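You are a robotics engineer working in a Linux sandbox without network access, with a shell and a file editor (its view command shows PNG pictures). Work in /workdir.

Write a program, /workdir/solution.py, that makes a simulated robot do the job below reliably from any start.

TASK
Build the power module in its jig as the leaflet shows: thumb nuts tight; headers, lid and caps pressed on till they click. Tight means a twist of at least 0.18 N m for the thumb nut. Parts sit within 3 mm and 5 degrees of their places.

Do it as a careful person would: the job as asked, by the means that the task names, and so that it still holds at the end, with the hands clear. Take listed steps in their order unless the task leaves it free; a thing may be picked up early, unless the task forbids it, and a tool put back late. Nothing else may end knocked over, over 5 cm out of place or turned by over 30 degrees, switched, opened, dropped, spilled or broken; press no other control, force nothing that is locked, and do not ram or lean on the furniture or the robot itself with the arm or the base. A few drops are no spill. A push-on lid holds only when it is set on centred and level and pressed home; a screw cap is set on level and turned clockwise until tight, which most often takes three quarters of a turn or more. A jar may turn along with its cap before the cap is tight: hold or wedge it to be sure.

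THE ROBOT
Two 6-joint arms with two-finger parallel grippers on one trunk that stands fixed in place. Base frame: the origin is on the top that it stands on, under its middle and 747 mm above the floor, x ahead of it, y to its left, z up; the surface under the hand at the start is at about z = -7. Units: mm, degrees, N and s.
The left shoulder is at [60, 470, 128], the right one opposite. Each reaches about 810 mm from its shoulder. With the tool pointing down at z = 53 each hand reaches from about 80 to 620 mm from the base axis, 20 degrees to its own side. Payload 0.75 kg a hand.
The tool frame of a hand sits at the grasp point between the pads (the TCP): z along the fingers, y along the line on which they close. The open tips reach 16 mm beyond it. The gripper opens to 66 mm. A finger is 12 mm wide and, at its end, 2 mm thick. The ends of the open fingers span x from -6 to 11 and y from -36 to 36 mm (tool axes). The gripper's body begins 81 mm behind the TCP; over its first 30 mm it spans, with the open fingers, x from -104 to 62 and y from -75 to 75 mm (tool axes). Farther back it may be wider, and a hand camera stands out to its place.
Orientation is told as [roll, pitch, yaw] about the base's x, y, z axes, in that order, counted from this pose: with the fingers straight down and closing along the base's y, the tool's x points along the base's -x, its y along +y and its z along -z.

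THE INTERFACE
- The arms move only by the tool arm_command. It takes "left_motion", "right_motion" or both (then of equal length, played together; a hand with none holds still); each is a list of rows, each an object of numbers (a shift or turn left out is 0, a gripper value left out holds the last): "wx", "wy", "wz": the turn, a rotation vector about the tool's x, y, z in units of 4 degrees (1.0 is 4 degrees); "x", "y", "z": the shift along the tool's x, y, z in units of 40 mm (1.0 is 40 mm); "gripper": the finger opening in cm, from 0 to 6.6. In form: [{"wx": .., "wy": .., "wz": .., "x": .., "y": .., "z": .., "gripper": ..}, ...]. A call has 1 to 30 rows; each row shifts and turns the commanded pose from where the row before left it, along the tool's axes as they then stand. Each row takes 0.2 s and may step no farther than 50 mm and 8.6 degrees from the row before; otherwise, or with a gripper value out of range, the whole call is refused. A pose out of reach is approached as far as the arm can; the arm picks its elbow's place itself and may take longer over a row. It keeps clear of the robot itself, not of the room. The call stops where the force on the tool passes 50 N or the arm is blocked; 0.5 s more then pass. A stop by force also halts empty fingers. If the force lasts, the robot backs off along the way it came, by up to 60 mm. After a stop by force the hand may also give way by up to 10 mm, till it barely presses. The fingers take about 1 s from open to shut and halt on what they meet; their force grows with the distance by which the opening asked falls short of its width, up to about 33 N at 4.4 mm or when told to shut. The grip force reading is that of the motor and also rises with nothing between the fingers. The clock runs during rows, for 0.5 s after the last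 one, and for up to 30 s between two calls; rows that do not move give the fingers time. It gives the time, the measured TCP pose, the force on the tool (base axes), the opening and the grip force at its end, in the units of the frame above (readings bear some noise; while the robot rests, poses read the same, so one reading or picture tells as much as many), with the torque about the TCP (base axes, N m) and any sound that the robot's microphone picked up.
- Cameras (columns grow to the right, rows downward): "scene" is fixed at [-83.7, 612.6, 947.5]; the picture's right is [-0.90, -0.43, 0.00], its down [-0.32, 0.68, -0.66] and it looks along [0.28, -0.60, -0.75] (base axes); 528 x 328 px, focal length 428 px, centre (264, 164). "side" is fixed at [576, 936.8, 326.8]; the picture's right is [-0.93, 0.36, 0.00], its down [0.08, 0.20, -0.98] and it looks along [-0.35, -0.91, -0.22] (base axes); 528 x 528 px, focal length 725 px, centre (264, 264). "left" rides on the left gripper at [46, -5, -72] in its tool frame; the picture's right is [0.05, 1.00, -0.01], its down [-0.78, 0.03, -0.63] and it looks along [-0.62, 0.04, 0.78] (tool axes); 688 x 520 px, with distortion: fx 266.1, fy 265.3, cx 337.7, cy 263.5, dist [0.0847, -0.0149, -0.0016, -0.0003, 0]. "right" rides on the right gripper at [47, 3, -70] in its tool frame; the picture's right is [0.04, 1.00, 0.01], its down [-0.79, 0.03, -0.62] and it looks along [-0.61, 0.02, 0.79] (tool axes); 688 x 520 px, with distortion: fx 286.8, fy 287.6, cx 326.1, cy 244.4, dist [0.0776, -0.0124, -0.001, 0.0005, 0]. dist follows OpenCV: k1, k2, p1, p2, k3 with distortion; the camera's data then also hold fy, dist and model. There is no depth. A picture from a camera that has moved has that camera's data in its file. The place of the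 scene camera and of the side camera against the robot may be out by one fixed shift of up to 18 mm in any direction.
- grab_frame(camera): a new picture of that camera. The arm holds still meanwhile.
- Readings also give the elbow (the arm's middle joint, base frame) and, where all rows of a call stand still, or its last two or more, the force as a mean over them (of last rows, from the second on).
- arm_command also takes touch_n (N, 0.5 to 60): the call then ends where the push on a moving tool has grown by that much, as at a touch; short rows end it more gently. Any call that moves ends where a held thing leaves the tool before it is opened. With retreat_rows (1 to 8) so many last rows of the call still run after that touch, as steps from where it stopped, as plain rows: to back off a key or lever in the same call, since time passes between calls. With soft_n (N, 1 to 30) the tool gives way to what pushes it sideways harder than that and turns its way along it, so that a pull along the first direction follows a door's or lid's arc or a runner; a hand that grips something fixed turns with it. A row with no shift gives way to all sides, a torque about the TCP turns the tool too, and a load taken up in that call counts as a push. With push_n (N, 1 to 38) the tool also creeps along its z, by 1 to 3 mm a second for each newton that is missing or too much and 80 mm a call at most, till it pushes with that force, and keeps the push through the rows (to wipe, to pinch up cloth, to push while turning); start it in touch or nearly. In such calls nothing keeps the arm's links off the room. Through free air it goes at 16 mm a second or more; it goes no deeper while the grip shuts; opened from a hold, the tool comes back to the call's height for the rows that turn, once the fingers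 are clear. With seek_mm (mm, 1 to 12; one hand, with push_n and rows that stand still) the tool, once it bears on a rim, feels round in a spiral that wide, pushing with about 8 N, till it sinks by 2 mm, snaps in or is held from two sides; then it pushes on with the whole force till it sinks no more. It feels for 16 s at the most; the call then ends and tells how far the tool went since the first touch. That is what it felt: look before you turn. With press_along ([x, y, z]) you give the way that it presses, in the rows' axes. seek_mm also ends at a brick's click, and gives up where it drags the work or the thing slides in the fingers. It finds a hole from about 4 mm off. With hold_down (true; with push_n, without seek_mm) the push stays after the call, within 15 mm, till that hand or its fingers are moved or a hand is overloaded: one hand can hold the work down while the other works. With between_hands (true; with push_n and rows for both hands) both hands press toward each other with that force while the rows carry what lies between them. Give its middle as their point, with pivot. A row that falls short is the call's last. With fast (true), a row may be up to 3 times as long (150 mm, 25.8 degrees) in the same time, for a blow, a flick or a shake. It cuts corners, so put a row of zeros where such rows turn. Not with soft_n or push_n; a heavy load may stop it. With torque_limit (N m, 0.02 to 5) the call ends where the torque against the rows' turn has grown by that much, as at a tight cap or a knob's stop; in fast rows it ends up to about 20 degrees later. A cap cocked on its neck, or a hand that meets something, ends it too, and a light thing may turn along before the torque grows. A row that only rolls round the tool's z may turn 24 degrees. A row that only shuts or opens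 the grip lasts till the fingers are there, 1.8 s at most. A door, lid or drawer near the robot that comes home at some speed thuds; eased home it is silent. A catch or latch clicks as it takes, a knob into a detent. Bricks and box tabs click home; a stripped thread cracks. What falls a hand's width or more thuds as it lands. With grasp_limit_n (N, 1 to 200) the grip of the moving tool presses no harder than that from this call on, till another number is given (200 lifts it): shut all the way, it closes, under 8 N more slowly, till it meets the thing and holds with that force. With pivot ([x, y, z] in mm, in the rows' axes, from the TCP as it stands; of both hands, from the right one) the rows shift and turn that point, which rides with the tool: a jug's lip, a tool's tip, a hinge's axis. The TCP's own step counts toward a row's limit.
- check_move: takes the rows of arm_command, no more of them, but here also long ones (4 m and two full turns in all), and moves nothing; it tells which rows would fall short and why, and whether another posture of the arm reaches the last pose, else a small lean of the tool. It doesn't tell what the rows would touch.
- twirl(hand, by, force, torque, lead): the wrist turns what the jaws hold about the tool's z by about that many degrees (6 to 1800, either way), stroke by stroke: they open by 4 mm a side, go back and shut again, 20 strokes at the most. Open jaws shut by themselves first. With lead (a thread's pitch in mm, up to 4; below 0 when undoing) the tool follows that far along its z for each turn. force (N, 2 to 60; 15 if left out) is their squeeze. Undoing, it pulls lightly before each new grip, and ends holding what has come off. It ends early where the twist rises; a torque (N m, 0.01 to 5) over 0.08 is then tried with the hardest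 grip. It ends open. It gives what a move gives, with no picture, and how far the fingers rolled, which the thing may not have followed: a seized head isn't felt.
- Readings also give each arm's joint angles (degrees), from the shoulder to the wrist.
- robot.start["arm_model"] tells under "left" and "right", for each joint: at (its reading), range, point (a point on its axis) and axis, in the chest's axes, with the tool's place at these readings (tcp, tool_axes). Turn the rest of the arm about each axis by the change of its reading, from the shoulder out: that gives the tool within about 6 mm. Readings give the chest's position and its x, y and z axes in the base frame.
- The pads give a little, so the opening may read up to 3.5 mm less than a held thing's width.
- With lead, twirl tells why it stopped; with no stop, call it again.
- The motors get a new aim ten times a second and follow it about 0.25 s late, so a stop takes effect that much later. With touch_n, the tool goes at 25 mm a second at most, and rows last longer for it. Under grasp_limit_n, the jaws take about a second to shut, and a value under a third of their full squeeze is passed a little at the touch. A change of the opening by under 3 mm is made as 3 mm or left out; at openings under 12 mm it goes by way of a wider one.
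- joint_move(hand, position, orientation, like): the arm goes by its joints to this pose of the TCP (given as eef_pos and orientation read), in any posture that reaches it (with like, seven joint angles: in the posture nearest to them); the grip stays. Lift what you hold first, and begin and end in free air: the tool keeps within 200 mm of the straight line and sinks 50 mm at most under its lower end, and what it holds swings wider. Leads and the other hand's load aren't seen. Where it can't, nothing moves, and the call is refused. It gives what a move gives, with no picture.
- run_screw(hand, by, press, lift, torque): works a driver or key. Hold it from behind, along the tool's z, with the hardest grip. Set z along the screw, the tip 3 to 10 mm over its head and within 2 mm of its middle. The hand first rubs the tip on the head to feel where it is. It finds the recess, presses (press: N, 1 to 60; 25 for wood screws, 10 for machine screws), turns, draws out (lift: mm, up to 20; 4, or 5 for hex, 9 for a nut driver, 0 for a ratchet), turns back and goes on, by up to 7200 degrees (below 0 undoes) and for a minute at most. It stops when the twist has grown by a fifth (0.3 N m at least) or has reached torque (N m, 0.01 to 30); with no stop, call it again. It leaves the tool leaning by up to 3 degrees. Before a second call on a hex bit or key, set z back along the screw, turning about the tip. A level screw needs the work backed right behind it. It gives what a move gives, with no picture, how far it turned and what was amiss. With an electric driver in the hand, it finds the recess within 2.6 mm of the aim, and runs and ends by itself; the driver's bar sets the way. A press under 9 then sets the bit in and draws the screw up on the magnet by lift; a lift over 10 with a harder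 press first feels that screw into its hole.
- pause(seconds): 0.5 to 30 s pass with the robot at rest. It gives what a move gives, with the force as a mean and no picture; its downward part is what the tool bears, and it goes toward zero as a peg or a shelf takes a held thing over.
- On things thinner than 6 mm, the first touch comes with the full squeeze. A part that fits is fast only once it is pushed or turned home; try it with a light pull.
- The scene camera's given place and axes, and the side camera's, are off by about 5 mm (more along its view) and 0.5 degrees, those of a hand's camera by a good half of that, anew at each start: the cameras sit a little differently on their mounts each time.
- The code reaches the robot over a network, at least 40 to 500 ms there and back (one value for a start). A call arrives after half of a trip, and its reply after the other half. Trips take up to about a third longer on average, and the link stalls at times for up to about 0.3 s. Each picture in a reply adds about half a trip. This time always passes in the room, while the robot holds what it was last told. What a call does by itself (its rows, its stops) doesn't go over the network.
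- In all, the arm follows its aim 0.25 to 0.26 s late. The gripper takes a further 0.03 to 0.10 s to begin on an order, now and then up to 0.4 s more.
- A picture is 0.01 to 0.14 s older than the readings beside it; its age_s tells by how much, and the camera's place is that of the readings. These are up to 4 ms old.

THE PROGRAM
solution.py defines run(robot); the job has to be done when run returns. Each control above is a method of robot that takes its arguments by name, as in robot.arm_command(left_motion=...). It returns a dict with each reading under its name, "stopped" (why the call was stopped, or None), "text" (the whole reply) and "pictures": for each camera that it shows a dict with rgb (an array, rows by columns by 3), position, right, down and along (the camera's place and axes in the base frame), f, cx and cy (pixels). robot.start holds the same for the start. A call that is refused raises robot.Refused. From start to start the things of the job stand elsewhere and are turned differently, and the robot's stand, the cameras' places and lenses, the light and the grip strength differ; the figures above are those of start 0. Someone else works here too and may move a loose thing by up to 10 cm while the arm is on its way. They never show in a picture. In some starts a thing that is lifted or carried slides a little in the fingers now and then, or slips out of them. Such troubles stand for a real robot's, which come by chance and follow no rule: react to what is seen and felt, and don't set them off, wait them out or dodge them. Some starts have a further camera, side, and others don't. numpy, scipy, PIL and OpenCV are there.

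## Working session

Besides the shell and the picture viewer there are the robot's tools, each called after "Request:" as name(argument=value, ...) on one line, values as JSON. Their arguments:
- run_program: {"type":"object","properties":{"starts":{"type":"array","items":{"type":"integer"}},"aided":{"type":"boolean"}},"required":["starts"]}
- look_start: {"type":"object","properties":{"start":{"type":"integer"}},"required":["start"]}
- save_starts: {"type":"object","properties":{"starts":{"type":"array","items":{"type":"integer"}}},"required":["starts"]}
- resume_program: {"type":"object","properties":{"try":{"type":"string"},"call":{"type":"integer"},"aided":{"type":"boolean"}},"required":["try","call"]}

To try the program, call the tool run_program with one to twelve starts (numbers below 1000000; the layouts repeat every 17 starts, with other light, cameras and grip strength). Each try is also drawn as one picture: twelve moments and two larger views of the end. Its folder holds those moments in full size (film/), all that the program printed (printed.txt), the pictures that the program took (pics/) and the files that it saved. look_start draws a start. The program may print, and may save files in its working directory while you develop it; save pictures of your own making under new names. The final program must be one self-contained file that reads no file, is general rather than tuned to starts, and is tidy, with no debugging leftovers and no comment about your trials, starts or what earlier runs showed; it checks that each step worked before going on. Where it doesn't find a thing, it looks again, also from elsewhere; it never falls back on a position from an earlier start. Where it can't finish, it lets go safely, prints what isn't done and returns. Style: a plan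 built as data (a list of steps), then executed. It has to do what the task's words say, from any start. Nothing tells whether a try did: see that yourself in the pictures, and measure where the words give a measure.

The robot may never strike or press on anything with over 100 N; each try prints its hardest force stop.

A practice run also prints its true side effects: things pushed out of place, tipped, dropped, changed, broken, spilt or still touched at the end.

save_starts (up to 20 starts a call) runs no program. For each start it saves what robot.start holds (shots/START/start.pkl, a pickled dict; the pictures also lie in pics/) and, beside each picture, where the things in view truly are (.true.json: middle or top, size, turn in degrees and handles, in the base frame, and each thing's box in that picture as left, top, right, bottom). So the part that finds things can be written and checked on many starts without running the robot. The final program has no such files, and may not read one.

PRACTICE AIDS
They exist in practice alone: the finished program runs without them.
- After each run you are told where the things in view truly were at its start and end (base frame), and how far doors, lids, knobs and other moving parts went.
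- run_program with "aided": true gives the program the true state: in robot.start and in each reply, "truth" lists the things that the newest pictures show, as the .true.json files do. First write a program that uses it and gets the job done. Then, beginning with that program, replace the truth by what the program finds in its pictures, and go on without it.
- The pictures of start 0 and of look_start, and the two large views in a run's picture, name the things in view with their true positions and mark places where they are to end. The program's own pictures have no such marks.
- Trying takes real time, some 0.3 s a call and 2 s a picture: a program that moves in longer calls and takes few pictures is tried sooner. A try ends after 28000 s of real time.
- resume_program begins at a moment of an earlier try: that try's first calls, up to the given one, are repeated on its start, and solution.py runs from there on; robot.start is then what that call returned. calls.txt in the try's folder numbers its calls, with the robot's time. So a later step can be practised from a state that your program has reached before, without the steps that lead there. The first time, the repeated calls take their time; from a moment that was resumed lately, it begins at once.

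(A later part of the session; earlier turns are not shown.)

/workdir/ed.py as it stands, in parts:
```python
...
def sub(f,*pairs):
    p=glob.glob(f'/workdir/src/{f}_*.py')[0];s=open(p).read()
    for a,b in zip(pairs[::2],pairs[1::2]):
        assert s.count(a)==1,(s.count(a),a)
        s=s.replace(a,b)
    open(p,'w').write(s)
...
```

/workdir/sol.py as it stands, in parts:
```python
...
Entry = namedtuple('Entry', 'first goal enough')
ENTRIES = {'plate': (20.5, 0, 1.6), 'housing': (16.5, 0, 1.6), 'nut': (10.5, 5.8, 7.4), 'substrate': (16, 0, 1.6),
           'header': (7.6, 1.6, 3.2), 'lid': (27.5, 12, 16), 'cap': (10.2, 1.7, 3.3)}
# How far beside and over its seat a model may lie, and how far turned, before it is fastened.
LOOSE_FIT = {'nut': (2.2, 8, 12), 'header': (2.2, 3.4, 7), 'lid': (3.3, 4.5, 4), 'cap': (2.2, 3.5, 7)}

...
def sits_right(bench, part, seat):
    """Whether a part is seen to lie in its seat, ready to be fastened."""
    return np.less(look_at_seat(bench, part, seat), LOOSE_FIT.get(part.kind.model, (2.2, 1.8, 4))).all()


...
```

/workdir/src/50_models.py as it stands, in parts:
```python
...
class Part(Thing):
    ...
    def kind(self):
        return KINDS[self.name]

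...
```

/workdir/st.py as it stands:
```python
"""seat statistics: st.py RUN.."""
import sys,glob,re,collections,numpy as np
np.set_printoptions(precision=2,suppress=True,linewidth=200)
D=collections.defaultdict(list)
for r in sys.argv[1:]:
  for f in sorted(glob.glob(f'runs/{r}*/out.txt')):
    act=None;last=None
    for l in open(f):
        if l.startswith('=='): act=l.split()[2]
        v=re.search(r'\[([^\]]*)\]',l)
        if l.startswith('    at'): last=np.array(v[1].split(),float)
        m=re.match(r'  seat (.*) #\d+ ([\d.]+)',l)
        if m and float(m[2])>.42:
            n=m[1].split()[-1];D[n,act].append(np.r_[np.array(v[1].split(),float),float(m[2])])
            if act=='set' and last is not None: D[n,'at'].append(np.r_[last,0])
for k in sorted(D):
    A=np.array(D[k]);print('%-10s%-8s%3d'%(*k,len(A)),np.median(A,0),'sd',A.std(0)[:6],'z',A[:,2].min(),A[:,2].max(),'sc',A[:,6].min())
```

```bash
cd /workdir && cat build.py && ls dev && cat ed.py && cat lg.sh && python3 st.py 025 | tail -30
```

```text
import glob,sys,re
code='\n\n'.join(open(f).read().rstrip()+'\n' for f in sorted(glob.glob('/workdir/src/*.py')))
open('/workdir/sol.py','w').write(code)
if not sys.argv[1:]: code=''.join(l for l in code.splitlines(True) if not l.rstrip().endswith('#D'))
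for d in sys.argv[1:]: code+='\n\n'+(d if '=' in d else open(f'/workdir/dev/{d}.py').read())
if sys.argv[1:]: code='import os\nos.environ["OMP_NUM_THREADS"]=os.environ["OPENBLAS_NUM_THREADS"]="1"\n'+code
open('/workdir/solution.py','w').write(code);compile(code,'solution.py','exec');print(len(code.split('\n')),'lines')
log.py
main.py
probe.py
state.py
survey.py
t1.py
t2.py
t3.py
import glob
def sub(f,*pairs):
    p=glob.glob(f'/workdir/src/{f}_*.py')[0];s=open(p).read()
    for a,b in zip(pairs[::2],pairs[1::2]):
        assert s.count(a)==1,(s.count(a),a)
        s=s.replace(a,b)
    open(p,'w').write(s)
def fn(f,name,new):
    """replace a whole function or method"""
    import re
    p=glob.glob(f'/workdir/src/{f}_*.py')[0];L=open(p).read().split('\n')
    i=[k for k,l in enumerate(L) if re.match(rf'\s*def {name}\(',l)];assert len(i)==1,name;i=i[0];ind=len(L[i])-len(L[i].lstrip())
    j=next((k for k in range(i+1,len(L)) if L[k].strip() and len(L[k])-len(L[k].lstrip())<=ind),len(L))
    while not L[j-1].strip(): j-=1
    L[i:j]=new.strip('\n').split('\n');open(p,'w').write('\n'.join(L))
#!/bin/bash
# lg.sh RUN [pattern to drop]
grep -v -E "^    down|align|STATE|stops so far: [0-9]+, the hardest at [0-9]+ N$|${2:-zzzz}" /workdir/runs/$1/out.txt | sed -E 's/ +/ /g; s/\[ /[/g; s/; the commanded pose is now the measured one//; s/arm_command: //' | cut -c1-170
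cap       at       30 [ 0.01  0.21  1.37  0.03 -0.04  0.1   0.  ] sd [0.44 0.34 0.66 0.15 0.17 0.18] z 0.37 2.67 sc 0.0
cap       press    30 [ 0.01  0.12  0.11 -0.13 -0.01  0.    0.8 ] sd [0.34 0.27 0.2  0.22 0.18 0.  ] z -0.27 0.64 sc 0.72
cap       set      30 [-0.1   0.08  1.23 -0.08 -0.2   0.    0.81] sd [0.49 0.35 0.24 0.2  0.12 0.  ] z 1.0 2.16 sc 0.71
header    at       30 [-0.06 -0.1   1.02 -0.03  0.02  0.13  0.  ] sd [0.23 0.36 0.34 0.18 0.19 0.26] z -0.02 1.77 sc 0.0
header    press    30 [ 0.01  0.01 -0.01  0.22 -0.1   0.51  0.85] sd [0.27 0.31 0.27 0.73 0.61 0.75] z -0.28 0.83 sc 0.79
header    set      30 [-0.06 -0.05  1.13 -0.19  0.01  0.55  0.85] sd [0.34 0.52 0.35 1.01 0.5  0.64] z -0.14 2.1 sc 0.75
housing   at       11 [ 0.48  0.05  0.47 -0.03 -0.08  0.09  0.  ] sd [0.33 0.25 0.45 0.16 0.15 0.11] z 0.01 1.54 sc 0.0
housing   set      11 [ 0.39  0.08 -0.04  0.05  0.01  0.07  0.96] sd [0.22 0.14 0.45 0.07 0.34 0.15] z -0.21 1.12 sc 0.92
lid       at       10 [ 0.09 -0.27 11.34  0.04 -0.01  0.06  0.  ] sd [0.42 0.43 1.1  0.16 0.11 0.13] z 10.06 13.41 sc 0.0
lid       press    10 [-0.01  0.03  0.04 -0.23 -0.01  0.25  0.88] sd [0.09 0.05 0.17 0.14 0.04 0.38] z -0.21 0.49 sc 0.8
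lid       set      10 [ 0.03  0.08  1.38 -0.22  0.07  0.22  0.89] sd [0.14 0.21 0.13 0.2  0.13 0.43] z 1.18 1.68 sc 0.81
nut       at       22 [-0.51  0.06  5.95  0.06  0.1   0.05  0.  ] sd [0.4  0.14 0.53 0.18 0.18 0.27] z 5.04 7.01 sc 0.0
nut       set      22 [ 0.07  0.08  5.55  0.07 -0.52  0.    0.66] sd [0.25 0.26 0.68 0.54 0.39 0.  ] z 3.71 6.67 sc 0.54
nut       tighten  22 [ 0.03  0.09 -0.11  0.    0.32  0.    0.65] sd [0.18 0.35 0.43 0.72 0.65 0.  ] z -0.5 1.04 sc 0.55
plate     at       11 [ 0.32 -0.08 -0.16  0.12  0.02  0.02  0.  ] sd [0.6  0.27 0.69 0.19 0.17 0.12] z -0.41 1.43 sc 0.0
plate     set      11 [ 0.25  0.01 -0.01 -0.06 -0.01 -0.03  0.93] sd [0.32 0.22 0.15 0.24 0.08 0.08] z -0.23 0.25 sc 0.92
substrate at       32 [0.06 0.23 0.49 0.01 0.04 0.13 0.  ] sd [0.38 0.35 0.4  0.17 0.16 0.29] z -0.3 1.41 sc 0.0
substrate set      32 [-0.08  0.37  0.57  0.1  -0.01  0.05  0.84] sd [0.4  0.37 0.35 0.29 0.44 0.23] z 0.35 1.69 sc 0.7
```

```bash
cd /workdir && cat > /tmp/e1.py <<'EOF'
from ed import *
sub(90, "'substrate': (16, 0, 1.6),", "'substrate': (16, 0, 3),",
 "LOOSE_FIT = {'nut': (2.2, 8, 12), 'header': (2.2, 3.4, 7), 'lid': (3.3, 4.5, 4), 'cap': (2.2, 3.5, 7)}",
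 "LOOSE_FIT = {'plate': (2.2, 1.8, 4), 'housing': (2.2, 1.8, 4), 'nut': (2.2, 8, 12), 'substrate': (2.2, 2.5, 4),\n             'header': (2.2, 3.4, 7), 'lid': (3.3, 4.5, 4), 'cap': (2.2, 3.5, 7)}",
 "LOOSE_FIT.get(part.kind.model, (2.2, 1.8, 4))", "LOOSE_FIT[part.kind.model]")
EOF
PYTHONPATH=. python3 /tmp/e1.py && cat src/50_models.py src/40_arm.py
```

```text
# ---------------------------------------------------------------- models, at nominal size

BOTH, THREE = (-1, 1), (-1, 0, 1)
BED = 24.5          # height of the jig's block over the bench
TRUNK_FRONT = 27
STUD_X, PITCH = 72, 34.5
LID_LABEL = (0, -11, 15.4)
TOP_VIEW = (100, 45, 2.5)   # where the leaflet shows the module from above


def corner_screws(diameter, x, y, z):
    return [Solid(Disc(diameter, a * x, b * y), 0, z, 'top') for a in BOTH for b in BOTH]


def stud_holes(z):
    return [Mark(Disc(7.15, k * STUD_X), z) for k in BOTH]


# name: solids, flat marks, spacing of the edge points
MODELS = {
    'jig': ([Solid(box(219, 98), 0, 10, ''), Solid(box(166.4, 34.3), 10, BED, 'top')]
            + [Solid(Disc(6, k * STUD_X), BED, BED + 18.5, 'side') for k in BOTH] + corner_screws(8.5, 100, 40, 11.35),
            [Mark(box(70.2, 13.2, 0, -40), 10.1), Mark(np.array([[-75.3, -33.8], [-65, -47.2], [-54.7, -33.8]]), 10.1)], 3),
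    'left tray': ([Solid(box(208, 267.8), 0, 5.3, 'top')]
                  + [Solid(box(7, 241, k * 36, 4.4), 5.3, 12.8, 'top foot') for k in BOTH]
                  + corner_screws(5.3, 98.2, 128.3, 7.1), [], 6),
    'right tray': ([Solid(box(208, 247.4), 0, 5.6, 'top')]
                   + [Solid(box(27.9, 17.9, k * 60.1, 29.9), 5.6, 11.5, 'top') for k in THREE]
                   + [Solid(Disc(5, k * 35, 90), 5.6, 13.6, '') for k in BOTH] + corner_screws(5.6, 98.2, 118.05, 7.5),
                   [Mark(box(59.8, 10.5, 0, -117.8), 5.6)], 4),
    'leaflet': ([Solid(box(420, 297, 0, 148.5), -200, 0, 'top')], [], 6),
    'room for the leaflet': ([Solid(box(560, 315, 0, 150), -200, 0)], [], 30),
    'wall': ([Solid(box(1800, 100, 0, 460), 0, 900)], [], 100),
    'trunk': ([Solid(Disc(112), -20, 45), Solid(box(80, 80), 45, 105), Solid(box(150, 64, TRUNK_FRONT - 75), 105, 700)], [], 30),
    'arm base': ([Solid(box(260, 210, -28), -150, -104), Solid(Disc(140), -104, 35)], [], 30),
    'plate': ([Solid(box(164, 53.8), 0, 4, 'top side')], stud_holes(4), 4),
    'housing': ([Solid(box(106, 54), 0, 16, 'top side'), Solid(box(164, 40), 0, 6, 'top side')],
                stud_holes(6) + [Mark(box(32.2, 36.2, k * PITCH, 6.5), 16) for k in THREE]
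                + [Mark(box(19, 9, k * PITCH, -20.4), 16) for k in THREE], 4),
    'nut': ([Solid(Disc(14.9), 0, 22.5, 'side foot'), Solid(Disc(26.9), 23.3, 34), Solid(Disc(24), 22.5, 35.1, 'top foot')],
            [Mark(Disc(6.3), 0, -1), Mark(Disc(6.3), 35.1)], 2),
    'substrate': ([Solid(box(30.9, 34.9), 0, 2.2, 'outline'), Solid(Disc(11.8, 0, 8), 2, 34, 'side foot'),
                   Solid(Disc(9, 0, 8), 34, 36.7, 'top')], [Mark(box(9, 9, k * 7, -6), 2.4) for k in BOTH], 2),
    'header': ([Solid(box(18.1, 7.9), 1.6, 26.1), Solid(box(16.6, 6), 0, 1.6, 'foot')], [], 1.5),
    'lid': ([Solid(box(111.8, 41.3), 8, 15, 'top side'), Solid(box(100, 33), 0, 8, '')],
            [Mark(Disc(14.8, k * PITCH, 8.2), 15) for k in THREE] + [Mark(box(70.1, 13.1, 0, -11), 15.4)], 3),
    'cap': ([Solid(Disc(18.9), 0, 12.9), Solid(Disc(16.1), 12.9, 14.5, 'top')], [Mark(Disc(12.5), 0, -1)], 2),
}


def model(name, scale=1.):
    return Shape(*MODELS[name], scale)


# A kind of part: its model, its colour and range of hues, how many there are, how often it matches
# itself in a turn about its upright, and the ways in which it can rest on the bench.
Kind = namedtuple('Kind', 'model colour hues count symmetry rests')
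UPRIGHT, LYING, ON_EDGE, ON_HEAD = np.eye(4), spin('x', 90 * DEG), spin('y', -90 * DEG), spin('x', np.pi)
TIPPED = [spin('x', 120 * DEG), spin('x', -97 * DEG), spin('y', 107 * DEG), spin('y', -107 * DEG)]
ANY_HUE = (-60, 300)
KINDS = {
    'plate': Kind('plate', 'warm', (0, 50), 1, 2, [UPRIGHT]),
    'housing': Kind('housing', 'white', ANY_HUE, 1, 1, [UPRIGHT]),
    'nut': Kind('nut', 'warm', (24, 64), 2, 12, [ON_EDGE, UPRIGHT, ON_HEAD]),
    'substrate': Kind('substrate', 'warm', (-10, 52), 3, 1, [UPRIGHT] + TIPPED),
    'blue header': Kind('header', 'blue', ANY_HUE, 1, 2, [LYING, UPRIGHT, ON_EDGE]),
    'green header': Kind('header', 'green', ANY_HUE, 1, 2, [LYING, UPRIGHT, ON_EDGE]),
    'yellow header': Kind('header', 'warm', (32, 75), 1, 2, [LYING, UPRIGHT, ON_EDGE]),
    'lid': Kind('lid', 'white', ANY_HUE, 1, 1, [UPRIGHT]),
    'cap': Kind('cap', 'warm', (-40, 26), 3, 12, [UPRIGHT, ON_EDGE, ON_HEAD]),
}


@dataclass(eq=False)
class Part(Thing):
    score: float = 0.           # how well it fitted the pictures
    seated: bool = False
    ends_known: bool = False    # true once it is sure which end is its top

    @property
    def kind(self):
        return KINDS[self.name]

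    @property
    def flip(self):
        """The move, in its own axes, that changes its ends."""
        return shift(self.shape.high * Z) @ ON_HEAD
# ---------------------------------------------------------------- the arms

UPPER_ARM, FOREARM, HAND = np.array([59.55, 0, 300]), 300., 199.75
LIMITS = np.array([[-120, -95, 24, -160, 14, -170], [120, 66, 165, 160, 121, 170]]) * DEG
COMPLIANCE = np.array([1, .25, .3, .45, .35, 3]) * DEG / 1000      # radians for each N mm at a joint
SAG = np.array([0, .16, .25, .35, .27, 0]) * DEG / 1000            # the same for the arm's own weight
DEAD_BAND = np.array([.27, .12, .5, .15, .15, .38]) * DEG          # how far friction lets a joint trail
DEAD_BAND_PER_LOAD = np.array([0, .085, 0, 0, 0, 0]) * DEG / 1000
STILL = {'x': 0.}


class Trouble(Exception):
    """Something didn't go as planned; the step may be tried anew."""


class GiveUp(Exception):
    """The job can't be finished."""


def links(joints):
    """The six joints' frames and then the tool's, from the shoulder; joints may be a stack."""
    frames, frame = [], np.eye(4)
    for axis, angle, link in zip('zyyzyz', np.moveaxis(joints, -1, 0),
                                 (0 * Z, UPPER_ARM, FOREARM * Z, 0 * Z, HAND * Z, 0 * Z)):
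        frames.append(frame @ spin(axis, angle))
        frame = frames[-1] @ shift(link)
    return frames + [frame]


def joints_for(tool):
    """The joint angles for a tool pose, or a stack of them, from the shoulder; nan if out of reach."""
    x, y, z = np.moveaxis(tool[..., :3, 3] - HAND * tool[..., :3, 2], -1, 0)
    upper, crank = np.linalg.norm(UPPER_ARM), np.arctan2(UPPER_ARM[0], UPPER_ARM[2])
    cosine = (x * x + y * y + z * z - upper ** 2 - FOREARM ** 2) / (2 * upper * FOREARM)
    bend = np.arccos(np.where(abs(cosine) < 1.05, np.clip(cosine, -1, 1), np.nan))
    waist = np.arctan2(y, x)
    lean = np.arctan2(np.hypot(x, y), z) - np.arctan2(FOREARM * np.sin(bend), upper + FOREARM * cosine)
    wrist = spin('y', -lean - bend) @ spin('z', -waist) @ tool
    return np.stack([waist, lean - crank, bend + crank, np.arctan2(wrist[..., 1, 2], wrist[..., 0, 2]),
                     np.arccos(np.clip(wrist[..., 2, 2], -1, 1)), np.arctan2(wrist[..., 2, 1], -wrist[..., 2, 0])], -1)


def joint_axes(frames):
    return np.array([frame[:3, k] for frame, k in zip(frames, (2, 1, 1, 2, 1, 2))])


def torques(frames, point, force):
    """What a force at a point of the hand asks of each joint."""
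    levers = point - np.array([frame[:3, 3] for frame in frames[:6]])
    return (np.cross(levers, force) * joint_axes(frames)).sum(1)


def weight_torques(frames, payload):
    shoulder, elbow, wrist, tool = [frames[k][:3, 3] for k in (1, 2, 4, 6)]
    weights = [(1, 7.8, .32 * shoulder + .68 * elbow), (2, 7.2, .37 * elbow + .63 * wrist),
               (4, 9.4, .51 * wrist + .49 * tool), (4, payload, tool)]
    return sum(torques(frames, point, -weight * Z) * (np.arange(6) <= last) for last, weight, point in weights)


def spare_travel(joints):
    """The least distance of any joint from its limits, in degrees; negative beyond them."""
    return np.nan_to_num(np.minimum(joints - LIMITS[0], LIMITS[1] - joints).min(-1) / DEG, nan=-99)


def own_gap(joints, opening):
    """How far the hand is from the zones round its own base and upper arm that the robot keeps it out of."""
    frames, balls = links(np.nan_to_num(joints)), coarse_hand_balls(opening)
    gaps = [np.maximum(np.hypot(at[..., 0], at[..., 1]) - radius, at[..., 2] - top) - balls[:, 3]
            for at, radius, top in ((apply(frames[6], balls[:, :3]), 105, -40),
                                    (apply(inv(frames[1]) @ frames[6], balls[:, :3]), 40, 250))]
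    return np.minimum(*gaps).min(-1)


class Arm:
    """One arm: its readings, its calibration, and motion that allows for sag and friction."""

    clicks = 0      # how many it has heard

    def __init__(self, robot, side):
        self.robot, self.side = robot, side
        self.sign = 1 if side == 'left' else -1
        self.shoulder = shift(np.add(robot.start['chest position'], [60, 470 * self.sign, 0]))
        self.errors = np.zeros(18)          # twist of the base, offsets of the joints, twist of the camera
        self.calibrated = False
        self.grey = (120, 120, 105)         # how the camera shows the trays
        self.payload = 0.
        self.trail = np.zeros((3, 6))       # what each joint has lately trailed beyond the model, by direction
        self.tried = []                     # the tool poses that it has worked in during this step
        self.note(robot.start)
        self.aim = self.reading
        self.mounts = []
        self.photograph()

    def note(self, reply):
        roll, pitch, yaw = np.array(reply[self.side + '_orientation']) * DEG
        self.reading = shift(reply[self.side + '_eef_pos']) @ spin('z', yaw) @ spin('y', pitch) @ spin('x', roll) @ DOWN
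        self.joints = self.joints_read_at(self.reading)
        self.opening = reply[self.side + '_grip_width']
        self.reply = reply

    def photograph(self):
        raw = self.robot.grab_frame(camera=self.side)['pictures'][self.side]
        if not self.calibrated:
            self.mounts.append(untwist(inv(self.reading) @ camera_pose(raw)))
            self.mount = twist(np.mean(self.mounts, 0))
        return Picture(raw, self)

    @property
    def base(self):
        return self.shoulder @ twist(self.errors[:6])

    @property
    def eye(self):
        """The camera's true pose in tool axes."""
        return self.mount @ twist(self.errors[12:])

    @property
    def tool(self):
        return self.tool_at(self.joints)

    def joints_read_at(self, reading):
        return joints_for(inv(self.shoulder) @ reading)

    def frames_at(self, joints):
        return [self.base @ frame for frame in links(joints + self.errors[6:12])]

    def tool_at(self, joints):
        return self.base @ links(joints + self.errors[6:12])[-1]

    def solve(self, tool):
        """The joint readings at which the tool truly has this pose."""
        return joints_for(inv(self.base) @ tool) - self.errors[6:12]

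    def aim_for(self, joints, way=0):
        """The joint angles to ask for, past these by what the joints will sag and trail when they come this way."""
        load = weight_torques(links(joints), self.payload)
        return joints - SAG * load + way * (DEAD_BAND + DEAD_BAND_PER_LOAD * abs(load)) + self.trail[way, range(6)]

    @property
    def resting_aim(self):
        """The pose that the robot is being asked for, as told by where the arm rests."""
        return self.shoulder @ links(self.aim_for(self.joints))[-1]

    def call(self, control, **arguments):
        """Works one of the robot's controls; false if a row fell short. A stop or a refusal raises Trouble."""
        try:
            self.note(getattr(self.robot, control)(**arguments))
        except self.robot.Refused as refusal:
            self.aim = self.resting_aim
            raise Trouble(f'the {self.side} arm was refused a move: {refusal}') from None
        self.clicks += bool(re.search(r'heard:.*(snap|click)', self.reply['text']))
        fell_short = 'out of reach' in self.reply['text']
        if self.reply['stopped'] or fell_short:
            self.aim = self.resting_aim
        if self.reply['stopped']:
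            raise Trouble(f'the {self.side} arm stopped: {self.reply["stopped"]}')
        return not fell_short

    def command(self, rows, **options):
        return all([self.call('arm_command', **{self.side + '_motion': rows[first:first + 30]}, **options)
                    for first in range(0, len(rows), 30)])

    def send(self, aims, rest=1):
        """Asks for these joint angles one after the other, then rests for so many rows."""
        rows = []
        if np.isnan(aims).any():
            raise Trouble(f'a pose is out of the {self.side} arm\'s reach')
        for aim in self.shoulder @ links(np.array(aims))[-1]:
            step = untwist(inv(self.aim) @ aim)
            count = int(max(np.linalg.norm(step[:3]) / 49, np.linalg.norm(step[3:]) / (8.5 * DEG))) + 1
            for k in range(count):
                row = untwist(inv(twist(step * k / count)) @ twist(step * (k + 1) / count))
                rows.append(dict(zip(('x', 'y', 'z', 'wx', 'wy', 'wz'), map(float, row / np.repeat([40, 4 * DEG], 3)))))
            self.aim = aim
        if not self.command(rows + [STILL] * rest):
            self.jump(aims[-1])

    def follow(self, path, rest=1):
        """Moves through these joint angles."""
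        aims, reached, way = [], self.joints, np.zeros(6, int)
        for joints in path:
            moving = abs(joints - reached) > np.array([.03, .05, .08, .1, .12, .15]) * DEG
            way = np.where(moving, np.where(joints > reached, 1, -1), way)
            reached = np.where(moving, joints, reached)
            aims.append(self.aim_for(joints, way))
        self.send(aims, rest)

    def line(self, *tools, step=10., rest=1):
        """Moves the tool in straight lines through these true poses, by so many mm a row."""
        path, here = [], self.tool
        for tool in tools:
            move = untwist(inv(here) @ tool)
            count = int(max(np.linalg.norm(move[:3]) / step, np.linalg.norm(move[3:]) / (5 * DEG))) + 1
            path += [here @ twist(move * (k + 1) / count) for k in range(count)]
            here = tool
        self.follow(self.solve(np.array(path)), rest)

    def jump(self, aim):
        """Asks for joint angles near by as one joint move, which is truer than rows and ends any drift between them."""
        if np.isnan(aim).any():
            raise Trouble(f'a pose is out of the {self.side} arm\'s reach')
        pose = self.shoulder @ links(aim)[-1]
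        turn = pose @ DOWN
        angles = np.arctan2(turn[2, 1], turn[2, 2]), -np.arcsin(turn[2, 0]), np.arctan2(turn[1, 0], turn[0, 0])
        as_read = np.insert(aim * np.where([1, 0, 0, 1, 0, 1], -self.sign, 1), 2, 0)
        self.call('joint_move', hand=self.side, position=pose[:3, 3].tolist(),
                  orientation=np.degrees(angles).tolist(), like=np.degrees(as_read).tolist())
        self.aim = pose

    def relax(self):
        """Stays in place and stops pushing."""
        with contextlib.suppress(Trouble):
            self.jump(self.aim_for(self.joints))

    def come_down(self, tool, point, tolerance, tries=4):
        """Lowers the tool onto a pose in free air, anew if need be, until a point of it lands within tolerance.

        Every joint comes from the same side each time, so that its friction is alike and can be learnt.
        """
        goal = self.solve(tool)
        back = self.solve(shift(9 * Z) @ tool) - goal
        way = np.where(back * [0, 1, 1, 1, 1, 0] < 0, 1, -1)
        back = -way * np.maximum(abs(back), np.array([.3, .3, .5, .4, .4, .6]) * DEG)
        for attempt in range(tries):
            self.jump(self.aim_for(goal + back, np.where(goal + back > self.joints, 1, -1)))
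            self.jump(self.aim_for(goal, way))
            miss = apply(self.tool, point) - apply(tool, point)
            print('    down', robot_n(), miss, (self.joints - goal) / DEG)  #D
            if attempt and miss[2] > 2:
                break
            self.trail[way, range(6)] += (.5 if attempt else .7) * np.clip(goal - self.joints, -.4 * DEG, .4 * DEG)
            self.trail = np.clip(self.trail, -.6 * DEG, .6 * DEG)
            if np.linalg.norm(miss * [1, 1, .6]) < tolerance * (1 + attempt / 6):
                break

    def nudge(self, offset, force=0.):
        """Shifts the aim by an offset, and beyond that by what it takes to press down this much harder."""
        frames = self.frames_at(self.joints)
        change = self.solve(shift(offset) @ frames[6]) - self.joints
        self.jump(self.joints_read_at(self.aim) + change + COMPLIANCE * torques(frames, apply(frames[6], TIP), -force * Z))

    def roll(self, angle):
        """Turns the hand clockwise about its own axis by so many degrees."""
        count = int(np.ceil(abs(angle) / 23))
        self.aim = self.aim @ spin('z', angle * DEG)
        self.command([{'wz': angle / count / 4}] * count)

    @property
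    def twist_felt(self):
        """The torque against a clockwise turn of the hand, in N m."""
        return -self.reading[:3, 2] @ self.reply[self.side + '_moment']

    @property
    def force_felt(self):
        return np.linalg.norm(self.reply[self.side + '_wrist_force'])

    def wiggle(self, angle):
        """Rocks the wrist by so many degrees to all sides, so that a held part slips off the ledge that it bears on."""
        aim, star = self.joints_read_at(self.aim), np.repeat(3 * around(7), 2)
        self.send([*(aim + angle * DEG * np.c_[0 * star, 0 * star, 0 * star, np.cos(star), np.sin(star), np.sin(2 * star)]), aim])

    def grip(self, opening, **options):
        self.command([{'gripper': float(np.clip(opening, 0, 66)) / 10}], **options)
```

```bash
cd /workdir && cp -r src src_bak_0920 && python3 build.py log state main "DEV.update(tries=6)" && df -h /workdir | tail -1 && du -sh runs
```

```text
2160 lines
/dev/vda        252G  8.5G   73G  11% /
6.8G	runs
```

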